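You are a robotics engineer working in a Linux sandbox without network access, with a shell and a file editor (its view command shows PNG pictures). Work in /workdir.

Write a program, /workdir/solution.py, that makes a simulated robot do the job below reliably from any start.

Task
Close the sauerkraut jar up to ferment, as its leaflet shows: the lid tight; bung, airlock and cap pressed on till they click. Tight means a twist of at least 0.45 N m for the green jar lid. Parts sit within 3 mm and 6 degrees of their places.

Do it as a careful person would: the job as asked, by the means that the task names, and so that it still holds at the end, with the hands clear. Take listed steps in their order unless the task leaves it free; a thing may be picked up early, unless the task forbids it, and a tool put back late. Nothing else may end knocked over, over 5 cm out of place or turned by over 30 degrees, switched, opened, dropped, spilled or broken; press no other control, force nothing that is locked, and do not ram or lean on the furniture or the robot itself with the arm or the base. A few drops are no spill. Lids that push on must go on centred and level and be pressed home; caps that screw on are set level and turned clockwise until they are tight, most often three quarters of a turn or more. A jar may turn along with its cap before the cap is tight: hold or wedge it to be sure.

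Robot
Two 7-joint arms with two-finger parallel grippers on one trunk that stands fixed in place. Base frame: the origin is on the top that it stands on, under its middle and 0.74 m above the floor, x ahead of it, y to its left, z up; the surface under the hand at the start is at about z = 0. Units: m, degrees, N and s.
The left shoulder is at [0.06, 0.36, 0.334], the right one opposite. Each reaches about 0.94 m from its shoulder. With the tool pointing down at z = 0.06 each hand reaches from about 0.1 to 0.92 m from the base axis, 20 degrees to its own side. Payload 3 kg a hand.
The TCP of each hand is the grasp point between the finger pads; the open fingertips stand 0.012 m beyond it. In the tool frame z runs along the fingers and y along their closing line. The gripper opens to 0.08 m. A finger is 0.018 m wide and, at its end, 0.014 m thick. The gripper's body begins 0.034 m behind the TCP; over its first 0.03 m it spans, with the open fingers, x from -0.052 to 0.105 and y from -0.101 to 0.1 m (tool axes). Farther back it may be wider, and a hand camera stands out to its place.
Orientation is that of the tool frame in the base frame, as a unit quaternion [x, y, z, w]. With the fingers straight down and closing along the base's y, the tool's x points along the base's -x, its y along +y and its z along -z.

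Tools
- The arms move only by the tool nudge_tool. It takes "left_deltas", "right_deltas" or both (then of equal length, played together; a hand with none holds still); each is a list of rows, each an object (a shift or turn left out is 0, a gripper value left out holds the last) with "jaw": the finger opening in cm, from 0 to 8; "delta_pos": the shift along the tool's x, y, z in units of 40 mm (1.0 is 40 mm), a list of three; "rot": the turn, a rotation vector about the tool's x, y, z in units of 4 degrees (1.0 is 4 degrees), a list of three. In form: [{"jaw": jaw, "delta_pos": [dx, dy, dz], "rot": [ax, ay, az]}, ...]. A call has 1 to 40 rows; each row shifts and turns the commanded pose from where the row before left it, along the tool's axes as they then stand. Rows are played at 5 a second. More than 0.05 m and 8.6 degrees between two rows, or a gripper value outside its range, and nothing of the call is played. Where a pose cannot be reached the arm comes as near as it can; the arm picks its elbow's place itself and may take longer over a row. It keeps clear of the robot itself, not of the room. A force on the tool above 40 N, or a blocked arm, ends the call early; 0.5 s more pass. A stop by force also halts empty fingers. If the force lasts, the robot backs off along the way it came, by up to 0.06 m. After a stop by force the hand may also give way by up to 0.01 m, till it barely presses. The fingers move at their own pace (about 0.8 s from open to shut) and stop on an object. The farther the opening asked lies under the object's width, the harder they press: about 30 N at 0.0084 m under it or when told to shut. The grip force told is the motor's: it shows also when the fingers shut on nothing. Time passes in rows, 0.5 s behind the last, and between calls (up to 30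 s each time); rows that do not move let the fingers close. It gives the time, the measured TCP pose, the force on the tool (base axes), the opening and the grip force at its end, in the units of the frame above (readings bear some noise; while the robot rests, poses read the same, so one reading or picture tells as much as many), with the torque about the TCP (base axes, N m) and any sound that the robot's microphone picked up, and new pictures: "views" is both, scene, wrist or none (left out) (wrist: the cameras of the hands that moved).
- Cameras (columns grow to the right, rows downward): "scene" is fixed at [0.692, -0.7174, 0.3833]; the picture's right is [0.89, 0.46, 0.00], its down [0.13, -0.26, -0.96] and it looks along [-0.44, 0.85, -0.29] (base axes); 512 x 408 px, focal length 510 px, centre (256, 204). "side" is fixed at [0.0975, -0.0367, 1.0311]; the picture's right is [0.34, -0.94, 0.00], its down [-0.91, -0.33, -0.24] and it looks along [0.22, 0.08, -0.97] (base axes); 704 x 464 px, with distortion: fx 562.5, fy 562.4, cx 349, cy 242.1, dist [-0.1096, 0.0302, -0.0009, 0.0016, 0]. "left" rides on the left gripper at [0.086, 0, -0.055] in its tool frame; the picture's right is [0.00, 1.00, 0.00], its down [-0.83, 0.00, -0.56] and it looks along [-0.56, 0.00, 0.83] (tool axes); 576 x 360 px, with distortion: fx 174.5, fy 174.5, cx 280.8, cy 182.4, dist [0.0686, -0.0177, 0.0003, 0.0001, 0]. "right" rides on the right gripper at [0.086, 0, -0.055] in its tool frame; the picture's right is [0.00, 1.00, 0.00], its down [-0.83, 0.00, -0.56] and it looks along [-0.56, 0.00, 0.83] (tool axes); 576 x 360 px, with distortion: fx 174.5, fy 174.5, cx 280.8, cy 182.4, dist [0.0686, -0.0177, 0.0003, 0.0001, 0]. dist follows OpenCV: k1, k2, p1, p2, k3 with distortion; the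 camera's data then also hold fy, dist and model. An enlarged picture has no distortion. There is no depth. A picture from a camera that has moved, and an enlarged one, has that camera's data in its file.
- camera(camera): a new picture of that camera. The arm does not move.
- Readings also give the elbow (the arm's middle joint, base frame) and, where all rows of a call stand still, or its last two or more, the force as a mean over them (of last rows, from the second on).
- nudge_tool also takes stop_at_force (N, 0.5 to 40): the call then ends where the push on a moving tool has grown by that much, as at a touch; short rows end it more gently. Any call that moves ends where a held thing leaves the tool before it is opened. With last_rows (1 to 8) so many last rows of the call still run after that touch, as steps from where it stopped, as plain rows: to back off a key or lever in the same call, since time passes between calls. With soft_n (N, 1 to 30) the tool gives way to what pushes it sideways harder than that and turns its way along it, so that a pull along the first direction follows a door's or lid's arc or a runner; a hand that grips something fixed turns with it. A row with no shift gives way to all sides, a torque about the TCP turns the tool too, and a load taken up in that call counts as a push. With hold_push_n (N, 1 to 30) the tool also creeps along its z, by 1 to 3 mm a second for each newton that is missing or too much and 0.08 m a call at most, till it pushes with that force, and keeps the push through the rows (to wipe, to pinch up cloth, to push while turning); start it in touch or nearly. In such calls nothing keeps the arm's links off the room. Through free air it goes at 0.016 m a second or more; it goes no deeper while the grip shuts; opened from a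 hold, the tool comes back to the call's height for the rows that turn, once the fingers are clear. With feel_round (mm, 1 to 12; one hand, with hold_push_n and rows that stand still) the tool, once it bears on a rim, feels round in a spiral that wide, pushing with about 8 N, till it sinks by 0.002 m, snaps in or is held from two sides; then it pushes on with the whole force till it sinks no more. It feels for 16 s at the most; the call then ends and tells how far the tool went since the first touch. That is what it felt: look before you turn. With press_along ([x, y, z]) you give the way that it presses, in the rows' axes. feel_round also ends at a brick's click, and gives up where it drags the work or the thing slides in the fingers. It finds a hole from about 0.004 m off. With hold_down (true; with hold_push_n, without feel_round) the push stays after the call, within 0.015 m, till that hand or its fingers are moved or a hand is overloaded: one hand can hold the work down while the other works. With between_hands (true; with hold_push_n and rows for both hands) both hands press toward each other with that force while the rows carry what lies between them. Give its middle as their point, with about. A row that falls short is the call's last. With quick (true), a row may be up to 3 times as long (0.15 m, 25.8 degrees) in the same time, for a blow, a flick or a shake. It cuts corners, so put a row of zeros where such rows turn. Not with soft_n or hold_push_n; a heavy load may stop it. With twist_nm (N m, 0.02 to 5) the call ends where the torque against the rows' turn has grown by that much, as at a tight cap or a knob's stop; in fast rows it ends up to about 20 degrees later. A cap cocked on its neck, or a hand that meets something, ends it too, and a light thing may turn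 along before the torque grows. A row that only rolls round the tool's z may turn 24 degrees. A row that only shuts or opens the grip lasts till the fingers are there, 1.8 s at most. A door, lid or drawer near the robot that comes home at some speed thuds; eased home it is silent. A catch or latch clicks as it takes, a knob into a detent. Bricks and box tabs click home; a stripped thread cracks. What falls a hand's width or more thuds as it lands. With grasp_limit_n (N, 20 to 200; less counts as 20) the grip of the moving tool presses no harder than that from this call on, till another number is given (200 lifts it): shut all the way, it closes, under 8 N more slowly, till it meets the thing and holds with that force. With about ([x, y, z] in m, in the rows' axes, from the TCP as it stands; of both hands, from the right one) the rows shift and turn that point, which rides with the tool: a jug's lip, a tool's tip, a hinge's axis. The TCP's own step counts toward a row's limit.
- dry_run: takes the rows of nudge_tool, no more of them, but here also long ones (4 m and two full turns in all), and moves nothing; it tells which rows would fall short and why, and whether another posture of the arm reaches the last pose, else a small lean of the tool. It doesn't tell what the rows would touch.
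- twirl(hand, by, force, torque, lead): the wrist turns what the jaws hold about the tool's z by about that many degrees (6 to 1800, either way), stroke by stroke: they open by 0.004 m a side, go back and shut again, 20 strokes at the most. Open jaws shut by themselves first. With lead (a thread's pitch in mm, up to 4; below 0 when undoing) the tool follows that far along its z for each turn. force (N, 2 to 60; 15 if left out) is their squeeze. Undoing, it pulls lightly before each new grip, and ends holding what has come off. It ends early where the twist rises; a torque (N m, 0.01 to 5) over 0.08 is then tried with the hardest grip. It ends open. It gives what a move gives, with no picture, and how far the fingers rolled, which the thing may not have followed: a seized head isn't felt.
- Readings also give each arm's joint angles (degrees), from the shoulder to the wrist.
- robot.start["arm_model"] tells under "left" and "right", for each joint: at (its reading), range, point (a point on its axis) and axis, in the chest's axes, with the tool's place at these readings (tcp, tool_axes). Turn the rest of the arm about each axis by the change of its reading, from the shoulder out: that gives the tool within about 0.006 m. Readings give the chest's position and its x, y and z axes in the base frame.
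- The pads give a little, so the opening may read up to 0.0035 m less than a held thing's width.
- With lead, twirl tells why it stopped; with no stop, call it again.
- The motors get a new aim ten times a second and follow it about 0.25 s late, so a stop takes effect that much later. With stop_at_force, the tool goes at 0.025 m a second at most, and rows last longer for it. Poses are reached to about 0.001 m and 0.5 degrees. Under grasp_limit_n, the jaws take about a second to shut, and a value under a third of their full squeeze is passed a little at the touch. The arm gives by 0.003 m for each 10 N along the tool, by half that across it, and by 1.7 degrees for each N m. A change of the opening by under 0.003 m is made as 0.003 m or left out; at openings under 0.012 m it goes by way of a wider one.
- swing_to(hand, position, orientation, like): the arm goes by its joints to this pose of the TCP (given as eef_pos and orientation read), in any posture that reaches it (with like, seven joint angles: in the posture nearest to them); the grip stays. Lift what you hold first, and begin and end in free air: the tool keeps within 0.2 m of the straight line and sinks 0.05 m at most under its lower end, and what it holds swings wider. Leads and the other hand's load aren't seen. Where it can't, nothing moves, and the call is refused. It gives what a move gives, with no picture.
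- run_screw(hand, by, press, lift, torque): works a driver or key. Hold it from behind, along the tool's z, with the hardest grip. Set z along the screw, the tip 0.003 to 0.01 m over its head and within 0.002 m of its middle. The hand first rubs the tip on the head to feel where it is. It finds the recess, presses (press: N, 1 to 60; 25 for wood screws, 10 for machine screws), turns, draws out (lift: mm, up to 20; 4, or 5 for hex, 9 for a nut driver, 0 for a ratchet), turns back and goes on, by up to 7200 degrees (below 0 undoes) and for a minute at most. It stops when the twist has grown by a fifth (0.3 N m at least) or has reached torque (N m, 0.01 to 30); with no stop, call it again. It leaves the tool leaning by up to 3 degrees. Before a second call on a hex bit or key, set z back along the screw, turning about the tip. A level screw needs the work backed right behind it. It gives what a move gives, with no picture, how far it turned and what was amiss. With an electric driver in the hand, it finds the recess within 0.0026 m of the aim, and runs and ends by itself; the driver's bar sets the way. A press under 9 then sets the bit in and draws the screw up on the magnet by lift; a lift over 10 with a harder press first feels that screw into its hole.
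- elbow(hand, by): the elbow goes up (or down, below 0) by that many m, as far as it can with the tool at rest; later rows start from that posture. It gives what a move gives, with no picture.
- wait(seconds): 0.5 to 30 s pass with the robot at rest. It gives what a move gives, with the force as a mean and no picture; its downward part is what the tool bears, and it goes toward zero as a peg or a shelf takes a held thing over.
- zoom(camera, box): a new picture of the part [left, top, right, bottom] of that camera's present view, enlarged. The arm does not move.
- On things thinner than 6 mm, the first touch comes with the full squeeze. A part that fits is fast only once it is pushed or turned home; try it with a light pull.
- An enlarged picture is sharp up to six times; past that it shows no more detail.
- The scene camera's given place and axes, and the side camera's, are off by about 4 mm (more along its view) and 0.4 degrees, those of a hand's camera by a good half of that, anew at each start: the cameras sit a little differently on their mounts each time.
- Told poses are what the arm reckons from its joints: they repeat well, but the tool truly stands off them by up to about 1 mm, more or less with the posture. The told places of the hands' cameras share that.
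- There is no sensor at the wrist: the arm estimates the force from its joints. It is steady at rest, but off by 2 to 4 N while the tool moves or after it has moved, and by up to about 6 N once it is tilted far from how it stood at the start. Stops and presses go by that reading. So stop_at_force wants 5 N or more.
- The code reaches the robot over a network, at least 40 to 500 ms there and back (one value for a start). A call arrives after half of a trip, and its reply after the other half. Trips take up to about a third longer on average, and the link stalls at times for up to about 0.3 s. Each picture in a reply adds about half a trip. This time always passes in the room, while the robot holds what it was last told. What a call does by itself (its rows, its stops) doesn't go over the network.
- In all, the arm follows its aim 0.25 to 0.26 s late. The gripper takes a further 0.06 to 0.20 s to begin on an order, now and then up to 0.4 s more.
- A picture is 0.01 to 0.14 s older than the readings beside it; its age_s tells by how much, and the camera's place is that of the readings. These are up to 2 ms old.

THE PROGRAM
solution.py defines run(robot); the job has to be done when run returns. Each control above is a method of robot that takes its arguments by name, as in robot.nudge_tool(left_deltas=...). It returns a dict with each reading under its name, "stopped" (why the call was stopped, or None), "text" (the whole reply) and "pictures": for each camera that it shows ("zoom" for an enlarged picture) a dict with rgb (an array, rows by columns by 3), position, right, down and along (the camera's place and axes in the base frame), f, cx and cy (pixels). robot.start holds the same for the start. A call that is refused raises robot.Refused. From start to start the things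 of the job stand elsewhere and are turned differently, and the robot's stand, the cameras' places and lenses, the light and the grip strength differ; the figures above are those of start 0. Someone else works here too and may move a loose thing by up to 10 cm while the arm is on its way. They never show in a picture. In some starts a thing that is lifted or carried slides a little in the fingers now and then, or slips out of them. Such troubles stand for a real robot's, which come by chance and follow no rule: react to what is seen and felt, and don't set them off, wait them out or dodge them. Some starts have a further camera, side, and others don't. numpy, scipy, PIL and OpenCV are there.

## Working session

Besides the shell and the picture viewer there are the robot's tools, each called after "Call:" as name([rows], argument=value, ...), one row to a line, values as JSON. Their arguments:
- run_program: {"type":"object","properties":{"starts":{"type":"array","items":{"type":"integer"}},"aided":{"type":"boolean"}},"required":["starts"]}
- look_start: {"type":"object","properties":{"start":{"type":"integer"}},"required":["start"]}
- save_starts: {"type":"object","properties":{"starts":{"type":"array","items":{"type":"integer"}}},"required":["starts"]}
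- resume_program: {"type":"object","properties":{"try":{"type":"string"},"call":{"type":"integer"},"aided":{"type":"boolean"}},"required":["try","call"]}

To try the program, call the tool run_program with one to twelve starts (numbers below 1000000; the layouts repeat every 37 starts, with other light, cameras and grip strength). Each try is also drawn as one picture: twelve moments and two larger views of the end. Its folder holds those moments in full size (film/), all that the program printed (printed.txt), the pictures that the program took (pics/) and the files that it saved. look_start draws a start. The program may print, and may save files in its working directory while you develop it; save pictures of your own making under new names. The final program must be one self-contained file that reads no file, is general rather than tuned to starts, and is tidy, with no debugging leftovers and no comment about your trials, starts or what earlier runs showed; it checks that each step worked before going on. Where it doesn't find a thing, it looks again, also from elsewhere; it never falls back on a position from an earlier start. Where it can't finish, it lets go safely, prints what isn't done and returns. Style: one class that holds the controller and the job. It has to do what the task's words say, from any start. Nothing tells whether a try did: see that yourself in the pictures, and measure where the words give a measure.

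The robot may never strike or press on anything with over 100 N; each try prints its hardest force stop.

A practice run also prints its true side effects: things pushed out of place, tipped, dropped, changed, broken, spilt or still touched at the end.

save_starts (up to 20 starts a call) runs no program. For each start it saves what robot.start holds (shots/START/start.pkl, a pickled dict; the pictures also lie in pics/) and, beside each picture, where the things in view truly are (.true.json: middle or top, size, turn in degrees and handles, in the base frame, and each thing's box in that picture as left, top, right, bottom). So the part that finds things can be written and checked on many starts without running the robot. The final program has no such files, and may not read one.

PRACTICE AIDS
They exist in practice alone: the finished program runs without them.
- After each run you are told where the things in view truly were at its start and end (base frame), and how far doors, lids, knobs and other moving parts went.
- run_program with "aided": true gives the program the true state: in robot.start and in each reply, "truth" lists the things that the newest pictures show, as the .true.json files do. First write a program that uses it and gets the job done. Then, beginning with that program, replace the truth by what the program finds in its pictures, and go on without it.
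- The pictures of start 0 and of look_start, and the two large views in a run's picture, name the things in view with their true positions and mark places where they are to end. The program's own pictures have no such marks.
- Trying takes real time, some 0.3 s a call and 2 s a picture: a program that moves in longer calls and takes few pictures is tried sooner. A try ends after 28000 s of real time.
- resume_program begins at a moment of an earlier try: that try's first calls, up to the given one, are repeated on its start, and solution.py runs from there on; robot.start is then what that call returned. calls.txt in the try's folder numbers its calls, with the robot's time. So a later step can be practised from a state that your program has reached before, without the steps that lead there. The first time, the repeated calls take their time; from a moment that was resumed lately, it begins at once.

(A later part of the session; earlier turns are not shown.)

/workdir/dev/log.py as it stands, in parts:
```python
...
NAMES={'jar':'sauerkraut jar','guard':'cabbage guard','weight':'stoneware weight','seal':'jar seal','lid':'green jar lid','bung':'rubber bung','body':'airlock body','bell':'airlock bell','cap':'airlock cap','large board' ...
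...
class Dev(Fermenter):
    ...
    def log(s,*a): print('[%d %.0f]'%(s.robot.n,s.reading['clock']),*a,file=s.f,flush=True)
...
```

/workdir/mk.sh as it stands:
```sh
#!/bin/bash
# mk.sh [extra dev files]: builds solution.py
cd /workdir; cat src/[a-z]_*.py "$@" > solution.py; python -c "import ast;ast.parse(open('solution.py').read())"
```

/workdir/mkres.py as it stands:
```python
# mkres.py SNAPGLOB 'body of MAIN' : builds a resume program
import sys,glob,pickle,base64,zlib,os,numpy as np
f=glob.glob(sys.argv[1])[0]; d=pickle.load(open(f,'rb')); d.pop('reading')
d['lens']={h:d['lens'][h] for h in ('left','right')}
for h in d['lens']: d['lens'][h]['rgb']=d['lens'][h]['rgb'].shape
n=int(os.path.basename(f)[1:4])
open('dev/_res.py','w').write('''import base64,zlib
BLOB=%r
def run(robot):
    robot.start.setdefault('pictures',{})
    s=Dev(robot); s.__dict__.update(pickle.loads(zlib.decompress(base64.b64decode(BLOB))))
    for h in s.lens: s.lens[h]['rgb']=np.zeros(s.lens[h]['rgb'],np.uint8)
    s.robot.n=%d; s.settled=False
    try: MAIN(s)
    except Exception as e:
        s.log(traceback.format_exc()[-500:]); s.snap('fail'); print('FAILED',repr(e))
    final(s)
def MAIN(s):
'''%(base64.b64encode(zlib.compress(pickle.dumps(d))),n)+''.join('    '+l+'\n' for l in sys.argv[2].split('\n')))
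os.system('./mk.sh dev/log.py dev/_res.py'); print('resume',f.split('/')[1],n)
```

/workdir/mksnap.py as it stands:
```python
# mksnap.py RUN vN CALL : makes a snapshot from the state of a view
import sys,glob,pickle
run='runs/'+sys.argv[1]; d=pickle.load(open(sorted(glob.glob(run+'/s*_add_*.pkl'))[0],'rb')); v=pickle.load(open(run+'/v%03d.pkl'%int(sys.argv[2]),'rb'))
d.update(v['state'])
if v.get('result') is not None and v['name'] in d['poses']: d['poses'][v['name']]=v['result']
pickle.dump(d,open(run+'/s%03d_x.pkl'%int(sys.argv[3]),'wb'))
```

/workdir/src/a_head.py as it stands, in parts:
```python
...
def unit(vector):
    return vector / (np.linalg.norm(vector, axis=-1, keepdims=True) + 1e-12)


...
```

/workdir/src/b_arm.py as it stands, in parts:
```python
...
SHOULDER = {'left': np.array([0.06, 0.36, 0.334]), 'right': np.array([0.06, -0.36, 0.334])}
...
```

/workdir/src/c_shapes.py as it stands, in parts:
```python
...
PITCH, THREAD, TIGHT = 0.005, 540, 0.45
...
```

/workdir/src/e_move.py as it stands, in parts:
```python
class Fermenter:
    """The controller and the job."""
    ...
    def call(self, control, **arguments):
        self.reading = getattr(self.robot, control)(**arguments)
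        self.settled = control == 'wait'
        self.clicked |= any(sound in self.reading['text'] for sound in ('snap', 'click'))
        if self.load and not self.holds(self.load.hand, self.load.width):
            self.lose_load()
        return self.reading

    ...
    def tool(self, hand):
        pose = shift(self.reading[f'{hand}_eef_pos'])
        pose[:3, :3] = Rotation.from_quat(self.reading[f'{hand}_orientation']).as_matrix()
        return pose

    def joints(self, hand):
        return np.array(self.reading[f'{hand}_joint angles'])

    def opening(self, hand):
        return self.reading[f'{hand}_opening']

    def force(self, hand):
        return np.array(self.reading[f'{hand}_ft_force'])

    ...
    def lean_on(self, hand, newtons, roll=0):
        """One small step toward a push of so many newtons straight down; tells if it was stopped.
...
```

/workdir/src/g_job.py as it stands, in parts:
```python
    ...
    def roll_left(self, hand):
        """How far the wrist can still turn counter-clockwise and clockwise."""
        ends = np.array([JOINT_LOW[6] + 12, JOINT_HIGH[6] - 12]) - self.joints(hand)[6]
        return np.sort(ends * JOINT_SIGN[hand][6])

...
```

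```bash
cd /workdir; python mksnap.py 056_start31 49 196; cat > /tmp/m.txt <<'E'
hand='left'
def tr():
    T=s.robot.truth; return [np.int32(np.round(np.array(T[NAMES[k]]['centre'])*1000)).tolist() for k in ('jar','guard','lid')]
for i in range(6):
    s.log('*',s.joints(hand),s.roll_left(hand),s.tool(hand)[:3,3]*1000,s.force(hand),s.reading[hand+'_torque'],s.opening(hand),s.reading[hand+'_grip_force'],tr())
    if s.lean_on(hand,12,16): break
s.log('*',s.joints(hand),s.roll_left(hand),s.tool(hand)[:3,3]*1000,s.force(hand),s.reading[hand+'_torque'],s.opening(hand),s.reading[hand+'_grip_force'],tr())
print(s.reading['text'])
E
python mkres.py 'runs/056_start31/s196_x.pkl' "$(cat /tmp/m.txt)"
```

```text
resume 056_start31 196
```

Call:
resume_program(try="056_start31", call=196, aided=true)

```text
start 31: the program ran to its end; ended at 249 s after 7 calls; force stops 0; side effects: kraut lid is still touched; picture: runs/057_start31/film.png
truly, at the start (base frame, m): sauerkraut jar middle [0.286, 0.112, 0.059], turned -82.0 degrees; cabbage guard middle [0.238, 0.432, 0.027], turned -64.0 degrees; stoneware weight middle [0.27, 0.324, 0.024], turned -81.0 degrees; jar seal middle [0.362, 0.462, 0.015], turned -97.0 degrees; airlock bell middle [0.402, -0.211, 0.01], turned -147.0 degrees; green jar lid middle [0.397, 0.302, 0.028], turned 7.0 degrees; rubber bung middle [0.32, -0.1, 0.022], turned -121.0 degrees; airlock body middle [0.309, 0.041, 0.018], turned -114.0 degrees; airlock cap middle [0.361, -0.024, 0.013], turned 134.0 degrees; fermenting jar leaflet middle [0.578, 0.079, 0.133], turned -89.0 degrees; jar parts board middle [0.306, 0.344, 0.005], turned -84.0 degrees; airlock board middle [0.32, -0.109, 0.017], turned -96.0 degrees
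truly, at the end (base frame, m): sauerkraut jar middle [0.286, 0.112, 0.059], turned -82.0 degrees; cabbage guard middle [0.286, 0.112, 0.097], turned -101.0 degrees; stoneware weight middle [0.285, 0.111, 0.098], turned -113.0 degrees; jar seal middle [0.287, 0.112, 0.117], turned 142.0 degrees; airlock bell middle [0.402, -0.211, 0.01], turned -147.0 degrees; green jar lid middle [0.286, 0.112, 0.126], turned 12.0 degrees; rubber bung middle [0.32, -0.1, 0.022], turned -121.0 degrees; airlock body middle [0.309, 0.041, 0.018], turned -114.0 degrees; airlock cap middle [0.361, -0.024, 0.013], turned 134.0 degrees; airlock board middle [0.32, -0.109, 0.017], turned -96.0 degrees; jar parts board middle [0.306, 0.344, 0.005], turned -84.0 degrees; fermenting jar leaflet middle [0.578, 0.079, 0.133], turned -89.0 degrees
clock: 249.3
left_eef_pos: [0.2862, 0.1118, 0.1435]
left_orientation: [0.772, -0.636, 0.001, 0.001]
left_ft_force: [-0.6, -0.7, 12.3]
left_torque: [0.09, 0.13, 0.08]
left_opening: 0.0476
left_grip_force: 28.8
left_joint angles: [61.3, -13.9, -16.0, 167.7, -8.5, 25.8, -205.6]
left_elbow: [0.081, 0.3698, 0.6602]
right_eef_pos: [0.2459, -0.7592, 0.3645]
right_orientation: [0.175, 0.985, 0.0, -0.001]
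right_ft_force: [1.1, 0.3, -0.1]
right_torque: [0.11, -0.09, -0.09]
right_opening: 0.0798
right_grip_force: 0.0
right_joint angles: [-65.1, -19.9, 0.1, 134.9, -0.1, 65.1, -44.9]
right_elbow: [0.0471, -0.333, 0.6591]
left joints allow a turn about the tool's z of: [40.0, -360.0]
chest position: [0.0, -0.0001, 0.3339]
chest axes: [[1.0, 0.0, 0.0001], [0.0, 1.0, 0.0], [-0.0001, 0.0, 1.0]]
```

```bash
cd /workdir; ./lg 057 260
```

```text
/workdir/runs/057_start31
[196 244] * [  47.3  -13.7    0.4  167.7    0.3   26.  -115.7] [-222.7   81.3] [286.2 111.8 144.6] [ 1.   2.1 13.2] [0.09, 0.31, 0.06] 0.0476 28.8 [[286, 112, 59], [285, 112, 97], [286, 112, 128]]
[197 244] * [  49.6  -13.7   -2.3  167.7   -1.1   25.9 -130.6] [-237.6   66.4] [286.2 111.8 144.4] [-1.7 -1.7 12.4] [0.11, 0.17, 0.04] 0.0476 28.8 [[286, 112, 59], [285, 112, 97], [286, 112, 127]]
[198 246] * [  51.9  -13.6   -5.   167.7   -2.6   25.9 -145.4] [-252.4   51.6] [286.2 111.7 144.2] [ 0.8  1.5 11.8] [0.17, 0.26, 0.12] 0.0476 28.5 [[286, 112, 59], [285, 112, 97], [286, 112, 127]]
[199 246] * [  54.2  -13.7   -7.7  167.7   -4.1   25.8 -160.4] [-267.4   36.6] [286.4 111.8 144. ] [-1.  -1.9 10.3] [0.05, 0.15, 0.16] 0.0476 28.8 [[286, 112, 59], [285, 112, 97], [286, 112, 127]]
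[200 247] * [  56.6  -13.7  -10.4  167.7   -5.5   25.8 -175.3] [-282.3   21.7] [286.4 111.7 143.8] [ 2.2  2.3 11.3] [-0.06, 0.24, 0.07] 0.0476 28.8 [[286, 112, 59], [285, 112, 97], [286, 112, 127]]
[201 248] * [  58.9  -13.8  -13.2  167.7   -7.1   25.8 -190.5] [-297.5    6.5] [286.3 111.7 143.5] [-1.2 -1.1 11.6] [-0.11, 0.33, -0.06] 0.0476 29.2 [[286, 112, 59], [285, 112, 97], [286, 112, 127]]
[202 249] * [  61.3  -13.9  -16.   167.7   -8.5   25.8 -205.6] [-312.6   -8.6] [286.2 111.8 143.5] [-0.6 -0.7 12.3] [0.09, 0.13, 0.08] 0.0476 28.8 [[286, 112, 59], [286, 112, 97], [286, 112, 126]]
[203 249] FINAL guard [ 0  0 97] t0 weight [-1 -1 98] t0 seal [  1   0 117] t0 lid [  0   0 126] t0 bung [  34 -212   22] t0 body [ 23 -71  18] t90 bell [ 116 -323   10] t89 cap [  75 -136   13] t19
```

```bash
cd /workdir; python mksnap.py 056_start31 49 200; cat > /tmp/m.txt <<'E'
hand='left'
def tr():
    T=s.robot.truth; return [np.int32(np.round(np.array(T[NAMES[k]]['centre'])*1000)).tolist()+[T[NAMES[k]]['yaw']] for k in ('jar','guard','lid','body')]
def lg(): s.log('*',s.joints(hand),s.tool(hand)[:3,3]*1000,s.force(hand),s.reading[hand+'_torque'],s.opening(hand),s.reading[hand+'_grip_force'],tr())
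lg(); s.lean_on(hand,12,16); lg(); print(s.reading['text'])
s.call('wait',seconds=1); lg()
E
python mkres.py 'runs/056_start31/s200_x.pkl' "$(cat /tmp/m.txt)"; ./lg 056_start31 200 | grep "in hand"
```

```text
resume 056_start31 200
[44 48]   in hand moved [ 0.6  0.  -0.4] [ 0.2 -0.5 -0.2]
[73 96]   in hand moved [-0.5  0.3  0.5] [ 0.5  0.2 -0. ]
[102 140]   in hand moved [0.5 0.7 0.1] [0.  0.1 0. ]
[109 146]   in hand moved [-0.8 -0.1  0.1] [-0.3  0.   0. ]
[116 154]   in hand moved [-0. -0. -0.] [-0.2 -0.1  0. ]
[155 199]   in hand moved [-0.1  0.3  0.6] [ 0.1 -0.1  0. ]
[332 404]   in hand moved [ 0.7  0.  -0.2] [-0.4  0.4  0. ]
```

Call:
resume_program(try="056_start31", call=200, aided=true)

```text
start 31: the program ran to its end; ended at 250 s after 3 calls; force stops 1, the hardest at 344 N; side effects: kraut lid is still touched; picture: runs/058_start31/film.png
truly, at the start (base frame, m): sauerkraut jar middle [0.286, 0.112, 0.059], turned -82.0 degrees; cabbage guard middle [0.238, 0.432, 0.027], turned -64.0 degrees; stoneware weight middle [0.27, 0.324, 0.024], turned -81.0 degrees; jar seal middle [0.362, 0.462, 0.015], turned -97.0 degrees; airlock bell middle [0.402, -0.211, 0.01], turned -147.0 degrees; green jar lid middle [0.397, 0.302, 0.028], turned 7.0 degrees; rubber bung middle [0.32, -0.1, 0.022], turned -121.0 degrees; airlock body middle [0.309, 0.041, 0.018], turned -114.0 degrees; airlock cap middle [0.361, -0.024, 0.013], turned 134.0 degrees; fermenting jar leaflet middle [0.578, 0.079, 0.133], turned -89.0 degrees; jar parts board middle [0.306, 0.344, 0.005], turned -84.0 degrees; airlock board middle [0.32, -0.109, 0.017], turned -96.0 degrees
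truly, at the end (base frame, m): sauerkraut jar middle [0.315, 0.078, 0.059], turned -151.0 degrees; cabbage guard middle [0.314, 0.086, 0.098], turned -143.0 degrees; stoneware weight middle [0.315, 0.086, 0.098], turned -154.0 degrees; airlock bell middle [0.403, -0.212, 0.01], turned -147.0 degrees; green jar lid middle [0.315, 0.078, 0.127], turned -25.0 degrees; rubber bung middle [0.32, -0.102, 0.022], turned -120.0 degrees; airlock body middle [0.004, 0.119, 0.018], turned 142.0 degrees; airlock cap middle [0.361, -0.024, 0.013], turned 134.0 degrees; airlock board middle [0.32, -0.111, 0.017], turned -96.0 degrees; jar parts board middle [0.306, 0.344, 0.005], turned -84.0 degrees; fermenting jar leaflet middle [0.578, 0.079, 0.133], turned -89.0 degrees
clock: 248.4
left_eef_pos: [0.2969, 0.1038, 0.1561]
left_orientation: [0.888, -0.458, 0.031, 0.009]
left_ft_force: [0.4, 0.7, -1.3]
left_torque: [0.17, 0.04, -0.12]
left_opening: 0.028
left_grip_force: 0.8
left_joint angles: [56.7, -15.1, -11.3, 167.6, -7.7, 23.7, -181.9]
left_elbow: [0.0711, 0.373, 0.6601]
right_eef_pos: [0.2458, -0.7593, 0.3648]
right_orientation: [0.175, 0.985, -0.001, -0.001]
right_ft_force: [0.5, 1.1, -0.3]
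right_torque: [-0.08, -0.1, -0.07]
right_opening: 0.0798
right_grip_force: 0.1
right_joint angles: [-65.1, -19.9, 0.1, 134.9, -0.1, 65.1, -44.9]
right_elbow: [0.0471, -0.333, 0.6591]
left joints allow a turn about the tool's z of: [70.0, -350.0]
chest position: [0.0, -0.0001, 0.3339]
chest axes: [[1.0, 0.0, 0.0001], [0.0, 1.0, -0.0002], [-0.0001, 0.0002, 1.0]]
stops so far: 1, the hardest at 344 N
stopped in row 2 (left hand): the force on the tool passed its limit at 344 N (the readings are from after the stop); the commanded pose is now the measured one
```

```bash
cd /workdir; ./lg 058 300
```

```text
/workdir/runs/058_start31
[200 247] * [  56.6  -13.7  -10.4  167.7   -5.5   25.8 -175.5] [286.2 111.7 143.8] [-0.7 -2.3 10.9] [0.03, 0.24, 0.09] 0.0476 28.8 [[286, 112, 59, -82.0], [286, 112, 97, -101.0], [286, 112, 127, 44.0], [309, 41, 18, -114.0]]
[201 247] !! MOVED jar [0.286, 0.112, 0.059] 0 -> [0.314, 0.083, 0.06] 2
[201 247] !! MOVED guard [0.286, 0.112, 0.097] 0 -> [0.317, 0.091, 0.099] 2
[201 247] !! MOVED weight [0.285, 0.111, 0.098] 0 -> [0.318, 0.092, 0.1] 2
[201 247] !! MOVED body [0.309, 0.041, 0.018] 90 -> [0.086, 0.055, 0.018] 90
[201 247] !! GUARD [3. 8.]
[201 248]     left {} stopped in row 2  hand): the force on the tool passed its limit a F [ 0.4  0.7 -1.3] T [0.17, 0.04, -0.12] at [296.9 103.8 156.1]
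[201 248] * [  56.7  -15.1  -11.3  167.6   -7.7   23.7 -181.9] [296.9 103.8 156.1] [ 0.4  0.7 -1.3] [0.17, 0.04, -0.12] 0.028 0.8 [[314, 83, 60, -154.0], [317, 91, 99, -145.0], [314, 81, 128, -28.0], [86, 55, 18, -77.0]]
[202 248] !! MOVED jar [0.314, 0.083, 0.06] 2 -> [0.315, 0.078, 0.059] 0
[202 248] !! MOVED guard [0.317, 0.091, 0.099] 2 -> [0.314, 0.086, 0.098] 0
[202 248] !! MOVED weight [0.318, 0.092, 0.1] 2 -> [0.315, 0.086, 0.098] 0
[202 248] !! MOVED body [0.086, 0.055, 0.018] 90 -> [0.005, 0.118, 0.018] 90
[202 248] !! GUARD [-1.  8.]
[202 250] * [  56.6  -15.2  -11.   167.6   -8.    24.  -181.3] [295.7 104.7 155.7] [-3.3  3.8  0.8] [0.05, -0.1, -0.14] 0.0 22.6 [[315, 78, 59, -151.0], [314, 86, 98, -143.0], [315, 78, 127, -25.0], [5, 118, 18, 142.0]]
[203 250] FINAL guard [-1  8 98] t0 weight [ 0  8 98] t0 lid [  0   0 127] t0 bung [   5 -180   22] t0 body [-310   40   18] t90 bell [  88 -290   10] t89 cap [  46 -102   13] t18
```

```bash
cd /workdir; grep -h "changed" runs/056_start21/log.txt | head -3 | cut -c1-200; grep -l "passed its limit" runs/*/log.txt | while read f; do echo "$f $(grep -c 'passed its limit' $f)"; done; grep -h "stops so far" runs/*/printed.txt | head -3;  sed -n '176,184p' runs/056_start31/calls.txt
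```

```text
[109 204]    nudge_tool left {'stop_at_force': 6} stopped in row 7 (left hand): the force on the tool changed by as much [] F [-3.2 -1.4  2.9] T [0.2, -0.44, 0.12] at [355.8 -29.  130.5]
[285 541]    nudge_tool right {'stop_at_force': 6} stopped in row 9 (right hand): the force on the tool changed by as muc [] F [-0.1  2.5 -2.7] T [-0.19, -0.41, 0.33] at [328.1   0.5 160.3]
[331 625]    nudge_tool right {'stop_at_force': 6} stopped in row 16 (right hand): the force on the tool changed by as mu [] F [ 0.1 -2.8 -2.1] T [0.13, -0.26, 0.1] at [326.8  -7.8 202.3]
runs/019_start15/log.txt 1
runs/020_start15/log.txt 1
runs/026_start4/log.txt 1
runs/032_start0/log.txt 1
runs/033_start0/log.txt 1
runs/037_start0/log.txt 1
runs/038_start0/log.txt 1
runs/039_start0/log.txt 1
runs/042_start0/log.txt 1
runs/046_start1/log.txt 64
runs/046_start3/log.txt 1
runs/046_start4/log.txt 1
runs/047_start1/log.txt 1
runs/049_start1/log.txt 1
runs/050_start1/log.txt 1
runs/052_start1/log.txt 1
runs/052_start2/log.txt 2
runs/055_start2/log.txt 1
runs/056_start21/log.txt 1
runs/056_start31/log.txt 1
runs/058_start31/log.txt 1
go right t=95.2 pos [0.4093, 0.2255, 0.1368] err [ -36.7 -115.    42.3] F [0.2, 0.5, -0.1] T [-0.09, -0.1, 0.07] open 0.0296 0.1 q [40.2, 37.2, 21.3, 98.3, -16.8, 44.7, 33.7] stop stopped in row 8 (left hand): the force on the tool passed its limit at 52 N (the readings are from after the stop) (hand on the other arm); the commanded pose is now the measured one ['right hand out of reach, approached as far as the arm can: row 7 (row 7: the arm would meet the other arm; short by 0.005 m and 1.0 degrees)', 'stops so far: 1, the hardest at 52 N', 'stopped in row 8 (left hand): the force on the tool passed its limit at 52 N (the readings are from after the stop) (hand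 on the other arm); the commanded pose is now the measured one']
turn right t=181.1 pos [0.3473, 0.0141, 0.1521] err None F [0.3, -0.1, -1.6] T [0.09, -0.11, -0.09] open 0.0469 37.8 q [138.0, 53.9, -85.1, 137.2, 66.6, 61.3, 118.6] stop stopped in row 1 (right hand): the arm was blocked (arm near the robot's body); the commanded pose is now the measured one ["right hand out of reach, approached as far as the arm can: row 1 (row 1: the arm would meet the robot's body; short by 0.0 m and 5.0 degrees)", 'stops so far: 1', "stopped in row 1 (right hand): the arm was blocked (arm near the robot's body); the commanded pose is now the measured one"]
jaw right t=182.8 pos [0.3473, 0.0141, 0.1521] err None F [0.3, -0.1, -1.8] T [0.11, -0.12, -0.05] open 0.0649 0.0 q [138.0, 53.9, -85.1, 137.2, 66.6, 61.3, 118.6] stop None ['stops so far: 1']
176 222.6 s nudge_tool
177 224.2 s nudge_tool
178 226.1 s nudge_tool
179 227.0 s nudge_tool
180 228.0 s nudge_tool
181 228.9 s nudge_tool
182 229.9 s nudge_tool
183 230.9 s nudge_tool
184 231.8 s nudge_tool
```

```bash
cd /workdir; python mksnap.py 056_start31 49 190; cat > /tmp/m.txt <<'E'
import re
hand='left'
def tr():
    T=s.robot.truth; return [np.int32(np.round(np.array(T[NAMES[k]]['centre'])*1000)).tolist()+[T[NAMES[k]]['yaw']] for k in ('jar','guard','lid')]
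def step(newtons,roll,rows=2,**o):
    force, tool = s.force(hand), s.tool(hand)
    inward = unit((SHOULDER[hand] - tool[:3, 3]) * [1, 1, 0])
    depth = np.clip((newtons - force[2]) * 0.00015, -0.003, 0.0025)
    st = depth * (0.2 * inward - Z) + force * [0.00006, 0.00006, 0] - PITCH * roll / 360 * Z
    row = {'delta_pos': (st @ tool[:3, :3] / 0.04/rows).tolist(), 'rot': [0, 0, roll / 4/rows]}
    return Fermenter.call(s,'nudge_tool',left_deltas=[row]*rows,**o)
for push,n in ((12,40),(4,40),(20,40)):
    out=[]; way=1
    for i in range(n):
        j=s.joints(hand)[6]
        way=-1 if j<-130 else 1 if j>30 else way
        r=step(push,16*way,stop_at_force=6)
        out.append('%s%d/%d'%('!' if r['stopped'] else '',s.force(hand)[2],np.hypot(*s.force(hand)[:2])))
        if r['stopped']: s.log(r['stopped'])
    s.log('* push',push,*out,tr())
E
python mkres.py 'runs/056_start31/s190_x.pkl' "$(cat /tmp/m.txt)"
```

```text
resume 056_start31 190
```

Call:
resume_program(try="056_start31", call=190, aided=true)

```text
start 31: the program ran to its end; ended at 369 s after 121 calls; force stops 1, the hardest at 112 N; side effects: kraut lid is still touched; picture: runs/059_start31/film.png
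truly, at the start (base frame, m): sauerkraut jar middle [0.286, 0.112, 0.059], turned -82.0 degrees; cabbage guard middle [0.238, 0.432, 0.027], turned -64.0 degrees; stoneware weight middle [0.27, 0.324, 0.024], turned -81.0 degrees; jar seal middle [0.362, 0.462, 0.015], turned -97.0 degrees; airlock bell middle [0.402, -0.211, 0.01], turned -147.0 degrees; green jar lid middle [0.397, 0.302, 0.028], turned 7.0 degrees; rubber bung middle [0.32, -0.1, 0.022], turned -121.0 degrees; airlock body middle [0.309, 0.041, 0.018], turned -114.0 degrees; airlock cap middle [0.361, -0.024, 0.013], turned 134.0 degrees; fermenting jar leaflet middle [0.578, 0.079, 0.133], turned -89.0 degrees; jar parts board middle [0.306, 0.344, 0.005], turned -84.0 degrees; airlock board middle [0.32, -0.109, 0.017], turned -96.0 degrees
truly, at the end (base frame, m): sauerkraut jar middle [0.288, 0.115, 0.059], turned -105.0 degrees; cabbage guard middle [0.279, 0.113, 0.097], turned -107.0 degrees; stoneware weight middle [0.279, 0.113, 0.098], turned -117.0 degrees; jar seal middle [0.288, 0.116, 0.118], turned 120.0 degrees; airlock bell middle [0.402, -0.211, 0.01], turned -147.0 degrees; green jar lid middle [0.288, 0.115, 0.129], turned -169.0 degrees; rubber bung middle [0.32, -0.1, 0.022], turned -121.0 degrees; airlock body middle [0.3, -0.007, 0.018], turned 151.0 degrees; airlock cap middle [0.361, -0.024, 0.013], turned 134.0 degrees; airlock board middle [0.32, -0.109, 0.017], turned -96.0 degrees; jar parts board middle [0.306, 0.344, 0.005], turned -84.0 degrees; fermenting jar leaflet middle [0.578, 0.079, 0.133], turned -89.0 degrees
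```

```bash
cd /workdir; cut -c1-420 runs/059_start31/log.txt | head -40
```

```text
[194 242] stopped in row 2 (left hand): the force on the tool changed by as much as was asked; the commanded pose now lies on the row's line, as far along as the tool got
[195 243] stopped in row 2 (left hand): the force on the tool changed by as much as was asked; the commanded pose now lies on the row's line, as far along as the tool got
[196 244] stopped in row 2 (left hand): the force on the tool changed by as much as was asked; the commanded pose now lies on the row's line, as far along as the tool got
[197 246] stopped in row 2 (left hand): the force on the tool changed by as much as was asked; the commanded pose now lies on the row's line, as far along as the tool got
[198 247] stopped in row 2 (left hand): the force on the tool changed by as much as was asked; the commanded pose now lies on the row's line, as far along as the tool got
[199 248] stopped in row 2 (left hand): the force on the tool changed by as much as was asked; the commanded pose now lies on the row's line, as far along as the tool got
[200 249] stopped in row 2 (left hand): the force on the tool changed by as much as was asked; the commanded pose now lies on the row's line, as far along as the tool got
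[202 251] stopped in row 2 (left hand): the force on the tool changed by as much as was asked; the commanded pose now lies on the row's line, as far along as the tool got
[203 253] stopped in row 2 (left hand): the force on the tool changed by as much as was asked; the commanded pose now lies on the row's line, as far along as the tool got
[204 254] stopped in row 2 (left hand): the force on the tool changed by as much as was asked; the commanded pose now lies on the row's line, as far along as the tool got
[205 255] stopped in row 2 (left hand): the force on the tool changed by as much as was asked; the commanded pose now lies on the row's line, as far along as the tool got
[206 256] stopped in row 2 (left hand): the force on the tool changed by as much as was asked; the commanded pose now lies on the row's line, as far along as the tool got
[207 258] stopped in row 2 (left hand): the force on the tool changed by as much as was asked; the commanded pose now lies on the row's line, as far along as the tool got
[208 259] stopped in row 2 (left hand): the force on the tool changed by as much as was asked; the commanded pose now lies on the row's line, as far along as the tool got
[209 260] stopped in row 2 (left hand): the force on the tool changed by as much as was asked; the commanded pose now lies on the row's line, as far along as the tool got
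[210 261] stopped in row 2 (left hand): the force on the tool changed by as much as was asked; the commanded pose now lies on the row's line, as far along as the tool got
[211 262] stopped in row 2 (left hand): the force on the tool changed by as much as was asked; the commanded pose now lies on the row's line, as far along as the tool got
[212 263] stopped in row 2 (left hand): the force on the tool changed by as much as was asked; the commanded pose now lies on the row's line, as far along as the tool got
[213 264] stopped in row 2 (left hand): the force on the tool changed by as much as was asked; the commanded pose now lies on the row's line, as far along as the tool got
[214 266] stopped in row 2 (left hand): the force on the tool changed by as much as was asked; the commanded pose now lies on the row's line, as far along as the tool got
[215 267] stopped in row 2 (left hand): the force on the tool changed by as much as was asked; the commanded pose now lies on the row's line, as far along as the tool got
[216 268] stopped in row 2 (left hand): the force on the tool changed by as much as was asked; the commanded pose now lies on the row's line, as far along as the tool got
[217 269] stopped in row 2 (left hand): the force on the tool changed by as much as was asked; the commanded pose now lies on the row's line, as far along as the tool got
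[218 270] stopped in row 2 (left hand): the force on the tool changed by as much as was asked; the commanded pose now lies on the row's line, as far along as the tool got
[219 271] stopped in row 2 (left hand): the force on the tool changed by as much as was asked; the commanded pose now lies on the row's line, as far along as the tool got
[220 272] stopped in row 2 (left hand): the force on the tool changed by as much as was asked; the commanded pose now lies on the row's line, as far along as the tool got
[221 274] stopped in row 2 (left hand): the force on the tool changed by as much as was asked; the commanded pose now lies on the row's line, as far along as the tool got
[222 275] stopped in row 2 (left hand): the force on the tool changed by as much as was asked; the commanded pose now lies on the row's line, as far along as the tool got
[223 276] stopped in row 2 (left hand): the force on the tool changed by as much as was asked; the commanded pose now lies on the row's line, as far along as the tool got
[224 277] stopped in row 2 (left hand): the force on the tool changed by as much as was asked; the commanded pose now lies on the row's line, as far along as the tool got
[225 278] stopped in row 2 (left hand): the force on the tool changed by as much as was asked; the commanded pose now lies on the row's line, as far along as the tool got
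[226 280] stopped in row 2 (left hand): the force on the tool changed by as much as was asked; the commanded pose now lies on the row's line, as far along as the tool got
[227 281] stopped in row 2 (left hand): the force on the tool changed by as much as was asked; the commanded pose now lies on the row's line, as far along as the tool got
[228 282] stopped in row 2 (left hand): the force on the tool changed by as much as was asked; the commanded pose now lies on the row's line, as far along as the tool got
[229 283] stopped in row 2 (left hand): the force on the tool changed by as much as was asked; the commanded pose now lies on the row's line, as far along as the tool got
[230 284] stopped in row 2 (left hand): the force on the tool changed by as much as was asked; the commanded pose now lies on the row's line, as far along as the tool got
[230 284] * push 12 11/1 10/1 13/3 !1/0 !1/1 !0/1 !0/0 !1/0 !0/1 !2/0 3/0 !0/1 !0/0 !0/0 !0/1 !-1/0 !0/0 !0/0 !-1/3 !0/2 !-2/0 !0/0 !-2/1 !-1/1 !-1/0 !0/1 !-2/1 !0/0 !0/0 !0/0 !0/0 !0/1 !-1/2 !0/1 !0/2 !0/1 !1/0 !0/0 !0/1 !0/1 [[286, 112, 59, -82.0], [285, 112, 97, -101.0], [286, 112, 128, 157.0]]
[235 289] stopped in row 2 (left hand): the force on the tool changed by as much as was asked; the commanded pose now lies on the row's line, as far along as the tool got
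[238 292] stopped in row 2 (left hand): the force on the tool changed by as much as was asked; the commanded pose now lies on the row's line, as far along as the tool got
[243 298] stopped in row 2 (left hand): the force on the tool changed by as much as was asked; the commanded pose now lies on the row's line, as far along as the tool got
```

```bash
cd /workdir; ls; wc -l src/*; grep -n "\* push\|passed its limit" runs/059_start31/log.txt | head -40
```

```text
ba.pkl
ba.py
dev
fake.py
lg
m.png
m2.png
mk.sh
mkres.py
mksnap.py
mont.py
ov.py
pics
pl.sh
plan.py
rec.py
runs
shots
show.py
sm
solution.py
src
src_old1
src_old2
src_old3
start0
t1.py
t10.py
t11.py
t12.py
t13.py
t14.py
t15.py
t16.py
t17.py
t18.py
t19.py
t2.py
t20.py
t21.py
t22.py
t23.py
t3.py
t4.py
t5.py
t6.py
t7.py
t8.py
t9.py
tr.py
vis.py
   73 src/a_head.py
  120 src/b_arm.py
  141 src/c_shapes.py
  171 src/d_see.py
  289 src/e_move.py
  228 src/f_find.py
  495 src/g_job.py
 1517 total
37:[230 284] * push 12 11/1 10/1 13/3 !1/0 !1/1 !0/1 !0/0 !1/0 !0/1 !2/0 3/0 !0/1 !0/0 !0/0 !0/1 !-1/0 !0/0 !0/0 !-1/3 !0/2 !-2/0 !0/0 !-2/1 !-1/1 !-1/0 !0/1 !-2/1 !0/0 !0/0 !0/0 !0/0 !0/1 !-1/2 !0/1 !0/2 !0/1 !1/0 !0/0 !0/1 !0/1 [[286, 112, 59, -82.0], [285, 112, 97, -101.0], [286, 112, 128, 157.0]]
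44:[270 325] * push 4 4/1 2/2 1/1 2/3 !1/2 3/4 2/1 !0/0 3/2 2/0 2/2 1/2 !0/1 0/1 2/2 1/0 !0/1 1/1 2/0 1/2 !0/1 3/1 2/0 3/1 3/0 2/1 !0/1 2/2 1/2 2/2 3/1 4/1 1/1 5/1 3/1 5/1 1/0 4/1 6/1 1/6 [[286, 112, 59, -81.0], [285, 112, 97, -101.0], [286, 112, 130, -94.0]]
63:[284 341] stopped in row 2 (left hand): the force on the tool passed its limit at 112 N (the readings are from after the stop); the commanded pose is now the measured one
89:[310 369] * push 20 !-1/1 !0/1 !0/1 !2/1 !-1/1 !1/1 !0/0 !0/2 !0/1 !0/0 !0/1 !0/1 !1/0 !2/2 !0/2 !0/4 !-1/2 !0/1 !0/1 !0/2 !0/2 !0/2 !1/3 !0/1 !-1/2 !0/1 !0/2 !1/0 !0/1 !0/0 4/3 !0/1 !0/0 !0/1 !0/2 !0/1 !-1/0 !0/2 !-1/0 !0/2 [[288, 115, 59, -105.0], [279, 113, 97, -107.0], [288, 115, 129, -169.0]]
```

```bash
cd /workdir; cat src/a_head* src/b_arm*
```

```text
"""Closes a sauerkraut jar up to ferment, in the order that its leaflet shows.

The things are found with the hand cameras, by fitting their known shapes to the edges in the
pictures. Grips and arm postures are chosen against a model of all that stands on the table.
Poses are 4 x 4 matrices in the base frame; a part's z axis points up when it is in its place.
Lengths are in metres, except in the tables of shapes (mm); angles are in degrees.
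"""
from types import SimpleNamespace

import cv2
import numpy as np
from scipy.sparse.csgraph import dijkstra
from scipy.spatial import ConvexHull
from scipy.spatial.distance import cdist
from scipy.spatial.transform import Rotation

X, Y, Z = np.eye(3)


def unit(vector):
    return vector / (np.linalg.norm(vector, axis=-1, keepdims=True) + 1e-12)


def shift(offset):
    """The pose, or stack of poses, that shifts by offset."""
    offset = np.asarray(offset, float)
    pose = np.tile(np.eye(4), offset.shape[:-1] + (1, 1))
    pose[..., :3, 3] = offset
    return pose


def turn(axis, degrees):
    """The pose, or stack of poses, that turns about axis."""
    vector = np.radians(np.asarray(degrees, float))[..., None] * axis
    pose = shift(np.zeros_like(vector))
    pose[..., :3, :3] = Rotation.from_rotvec(vector.reshape(-1, 3)).as_matrix().reshape(
        vector.shape + (3,))
    return pose


def turn_of(pose):
    """A pose's rotation vector in degrees."""
    return Rotation.from_matrix(pose[..., :3, :3]).as_rotvec(degrees=True)


def angle_between(first, second):
    return np.degrees(np.arccos(np.clip((unit(first) * unit(second)).sum(-1), -1, 1)))


def swivel(first, second):
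    """The smallest turn that takes one direction to another."""
    return turn(unit(np.cross(first, second) + 1e-9 * X), angle_between(first, second))


def carry(pose, points):
    """Points given in a pose's frame, in the frame that the pose is given in."""
    return points @ np.swapaxes(pose[..., :3, :3], -1, -2) + pose[..., None, :3, 3]


def local(pose, points):
    return (points - pose[:3, 3]) @ np.linalg.inv(pose[:3, :3]).T


def grid(*values):
    """All combinations of the values, as one flat array for each."""
    return [column.ravel() for column in np.meshgrid(*values, indexing='ij')]


def beads(start, end, count):
    """A row of spheres (x, y, z, radius) in mm."""
    return list(np.linspace(start, end, count))


# The arms.
HANDS = ('left', 'right')
OTHER = {'left': 'right', 'right': 'left'}
SHOULDER = {'left': np.array([0.06, 0.36, 0.334]), 'right': np.array([0.06, -0.36, 0.334])}
JOINT_SIGN = {'left': np.array([-1, 1, -1, -1, -1, -1, -1]),
              'right': np.array([1, 1, 1, -1, 1, -1, 1])}
JOINT_ZERO = np.array([0, 0, 0, 0, 0, 180, 0])
JOINT_LOW = np.array([-164, -99, -164, 6, -164, -33, -209])
JOINT_HIGH = np.array([164, 99, 164, 174, 164, 179, 119])
EASY_POSTURE = np.array([25, 0, 0, 130, 0, 55, -45])
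EASY_RANGE = np.array([120, 90, 90, 150, 110, 110, 250])
PARKED = np.array([-65, -20, 0, 135, 0, 65, -45])
UPPER_ARM, FOREARM, ELBOW_OFFSET, WRIST_OFFSET, TOOL_LENGTH = 0.316, 0.384, 0.0825, 0.088, 0.207
LINKS = [shift(X * across) @ turn(X, twist) @ shift(Z * along) for across, twist, along in (
    (0, 0, 0), (0, -90, 0), (0, 90, UPPER_ARM), (ELBOW_OFFSET, 90, 0),
    (-ELBOW_OFFSET, -90, FOREARM), (0, 90, 0), (WRIST_OFFSET, 90, 0))]
FLANGE = shift(Z * TOOL_LENGTH) @ turn(Z, 180)
POINTING_DOWN = turn(Y, 180)
CAMERA = shift([0.086, 0, -0.055]) @ turn(Y, -34.17) @ turn(Z, 90)

# The robot as spheres (x, y, z, radius). A finger is given from its pad's face.
FINGER = np.array(
    [(x, y, z, 2) for x in (-7, 0, 7) for y in (2, 12) for z in (10, 3, -4)]
    + [(0, 12, -14, 10), (0, 16, -26, 11)]) / 1000
PALM = np.array(
    beads((0, -84, -56, 25), (0, 84, -56, 25), 9) + beads((0, -74, -86, 35), (0, 74, -86, 35), 6)
    + [(-39, 0, -54, 21), (-39, 0, -70, 21), (93, 0, -66, 25), (70, 0, -78, 15), (50, 0, -87, 15),
       (0, 0, -125, 50), (0, 0, -160, 52), (48, 48, -125, 26), (48, -48, -125, 26)]) / 1000
LIMBS = {link: np.array(spheres) / 1000 for link, spheres in {
    2: beads((0, 0, -190, 70), (0, 0, -70, 70), 3) + [(82, 45, 0, 70), (82, -45, 0, 70)],
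    4: beads((0, 0, -300, 72), (0, 0, -210, 72), 2) + beads((0, 65, -150, 50), (0, 75, -70, 45), 2)
    + [(0, 55, 0, 70)],
    5: [(0, 0, 0, 65), (88, 30, 0, 62), (88, -10, 0, 60)]}.items()}
COLUMN = np.array(
    beads((0, 0, -190, 135), (0, 0, -70, 105), 3)
    + [(0, 0, 0, 135), (-10, 0, -290, 120), (-80, 0, -290, 120)]) / 1000
BULGES, BULGE_RADIUS = np.outer([0.075, -0.075], Z), 0.125
MAST = np.array(
    beads((10, 0, 100, 45), (-150, 0, 860, 45), 16) + beads((-70, 0, 90, 60), (70, 0, 90, 60), 3)
    + [(0, 0, 30, 60)]) / 1000
# Corners of a finger's dark pad, and the boxes of a finger and the palm that hide a camera's view.
PAD = [(9, 9.4, 9.1), (9, 8.8, -5.7), (-9, 8.2, -5.5), (9, 2, 9.1), (9, 2, -5.7), (-9, 2, -5.5)]
BLINDS = [((-10, 10), (-1.5, 15), (-6, 13)), ((-11.5, 11.5), (7, 28), (-22, -5)),
          ((-11.5, 11.5), (11, 28), (-40, -20)), ((-24, 24), (-50, 100), (-45, -33))]


def arm_frames(hand, joints):
    """The frames of the seven joints and of the tool, for each row of joint angles."""
    frame, frames = shift(SHOULDER[hand]), []
    for link, angle in zip(LINKS, (np.atleast_2d(joints) * JOINT_SIGN[hand] + JOINT_ZERO).T):
        frame = frame @ link @ turn(Z, angle)
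        frames.append(frame)
    return np.stack(frames + [frame @ FLANGE], 1)


def arm_postures(hand, tools, last_joint):
    """The four postures that reach each tool pose with the last joint as given; else nan."""
    def dot(first, second):
        return (first * second).sum(-1, keepdims=True)

    q7 = np.radians(last_joint * JOINT_SIGN[hand][6])[..., None]
    x7, y7, z7 = -tools[..., :3, 0], -tools[..., :3, 1], tools[..., :3, 2]
    x6 = np.cos(q7) * x7 - np.sin(q7) * y7
    span = SHOULDER[hand] - tools[..., :3, 3] + TOOL_LENGTH * z7 + WRIST_OFFSET * x6
    upper, fore = np.hypot(UPPER_ARM, ELBOW_OFFSET), np.hypot(FOREARM, ELBOW_OFFSET)
    postures = []
    with np.errstate(invalid='ignore', divide='ignore'):
        q4 = (np.arccos((upper ** 2 + fore ** 2 - dot(span, span)) / (2 * upper * fore)) - np.pi
              - np.arctan2(ELBOW_OFFSET, UPPER_ARM) - np.arctan2(ELBOW_OFFSET, FOREARM))
        across = ELBOW_OFFSET * (1 - np.cos(q4)) - UPPER_ARM * np.sin(q4)
        along = ELBOW_OFFSET * np.sin(q4) - UPPER_ARM * np.cos(q4) - FOREARM
        a, b = dot(span, x6), -dot(span, z7)
        for wrist in (1, -1):
            q6 = np.arctan2(a, b) + wrist * np.arccos(along / np.hypot(a, b))
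            q6 = (q6 + 0.5) % (2 * np.pi) - 0.5
            z5, x5 = np.sin(q6) * x6 - np.cos(q6) * z7, np.cos(q6) * x6 + np.sin(q6) * z7
            x4 = (span - along * z5) / across
            z4 = np.cross(x4, z5)
            q5 = np.arctan2(-dot(x5, z4), dot(x5, x4))
            x3, z3 = np.cos(q4) * x4 - np.sin(q4) * z5, np.sin(q4) * x4 + np.cos(q4) * z5
            for side in (1, -1):
                q1 = np.arctan2(side * z3[..., 1:2], side * z3[..., :1])
                q2 = side * np.arccos(np.clip(z3[..., 2:], -1, 1))
                q3 = np.arctan2(-side * z4[..., 2:], -side * x3[..., 2:])
                postures.append(np.concatenate(np.broadcast_arrays(q1, q2, q3, q4, q5, q6, q7), -1))
    return (np.degrees(np.stack(postures, -2)) - JOINT_ZERO) * JOINT_SIGN[hand]


def follow(hand, joints, tools):
    """The postures that reach the tool poses from these with the least motion, and the misses."""
    for _ in range(5):
        frames = arm_frames(hand, joints)
        axes = frames[:, :7, :3, 2] * JOINT_SIGN[hand][:, None]
        effects = np.dstack([np.cross(axes, frames[:, 7:, :3, 3] - frames[:, :7, :3, 3]), axes / 5])
        miss = np.c_[tools[:, :3, 3] - frames[:, 7, :3, 3],
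                     np.radians(turn_of(tools @ np.linalg.inv(frames[:, 7]))) / 5]
        gram = np.swapaxes(effects, 1, 2) @ effects + 1e-4 * np.eye(6)
        joints = joints + np.degrees(effects @ np.linalg.solve(gram, miss[..., None]))[..., 0]
    return joints, np.linalg.norm(miss, axis=1)


def strain(joints):
    """What speaks against a posture: joints near their ends, or far from their easy angles."""
    spare = np.minimum(joints - JOINT_LOW, JOINT_HIGH - joints)
    costs = (4 / np.maximum(spare, 1) + ((joints - EASY_POSTURE) / EASY_RANGE) ** 2).sum(-1)
    return np.where(spare.min(-1) > 3, costs, np.inf)


def hand_spheres(opening):
    finger = FINGER + [0, opening / 2, 0, 0]
    return np.vstack([finger, finger * [1, -1, 1, 1], PALM])


def arm_spheres(frames):
    """Middles and radii of the spheres that make up an arm, from the upper arm to the palm."""
    links = {**LIMBS, 7: PALM}
    middles = [carry(frames[:, link], spheres[:, :3]) for link, spheres in links.items()]
    return np.concatenate(middles, 1), np.vstack(list(links.values()))[:, 3]
```

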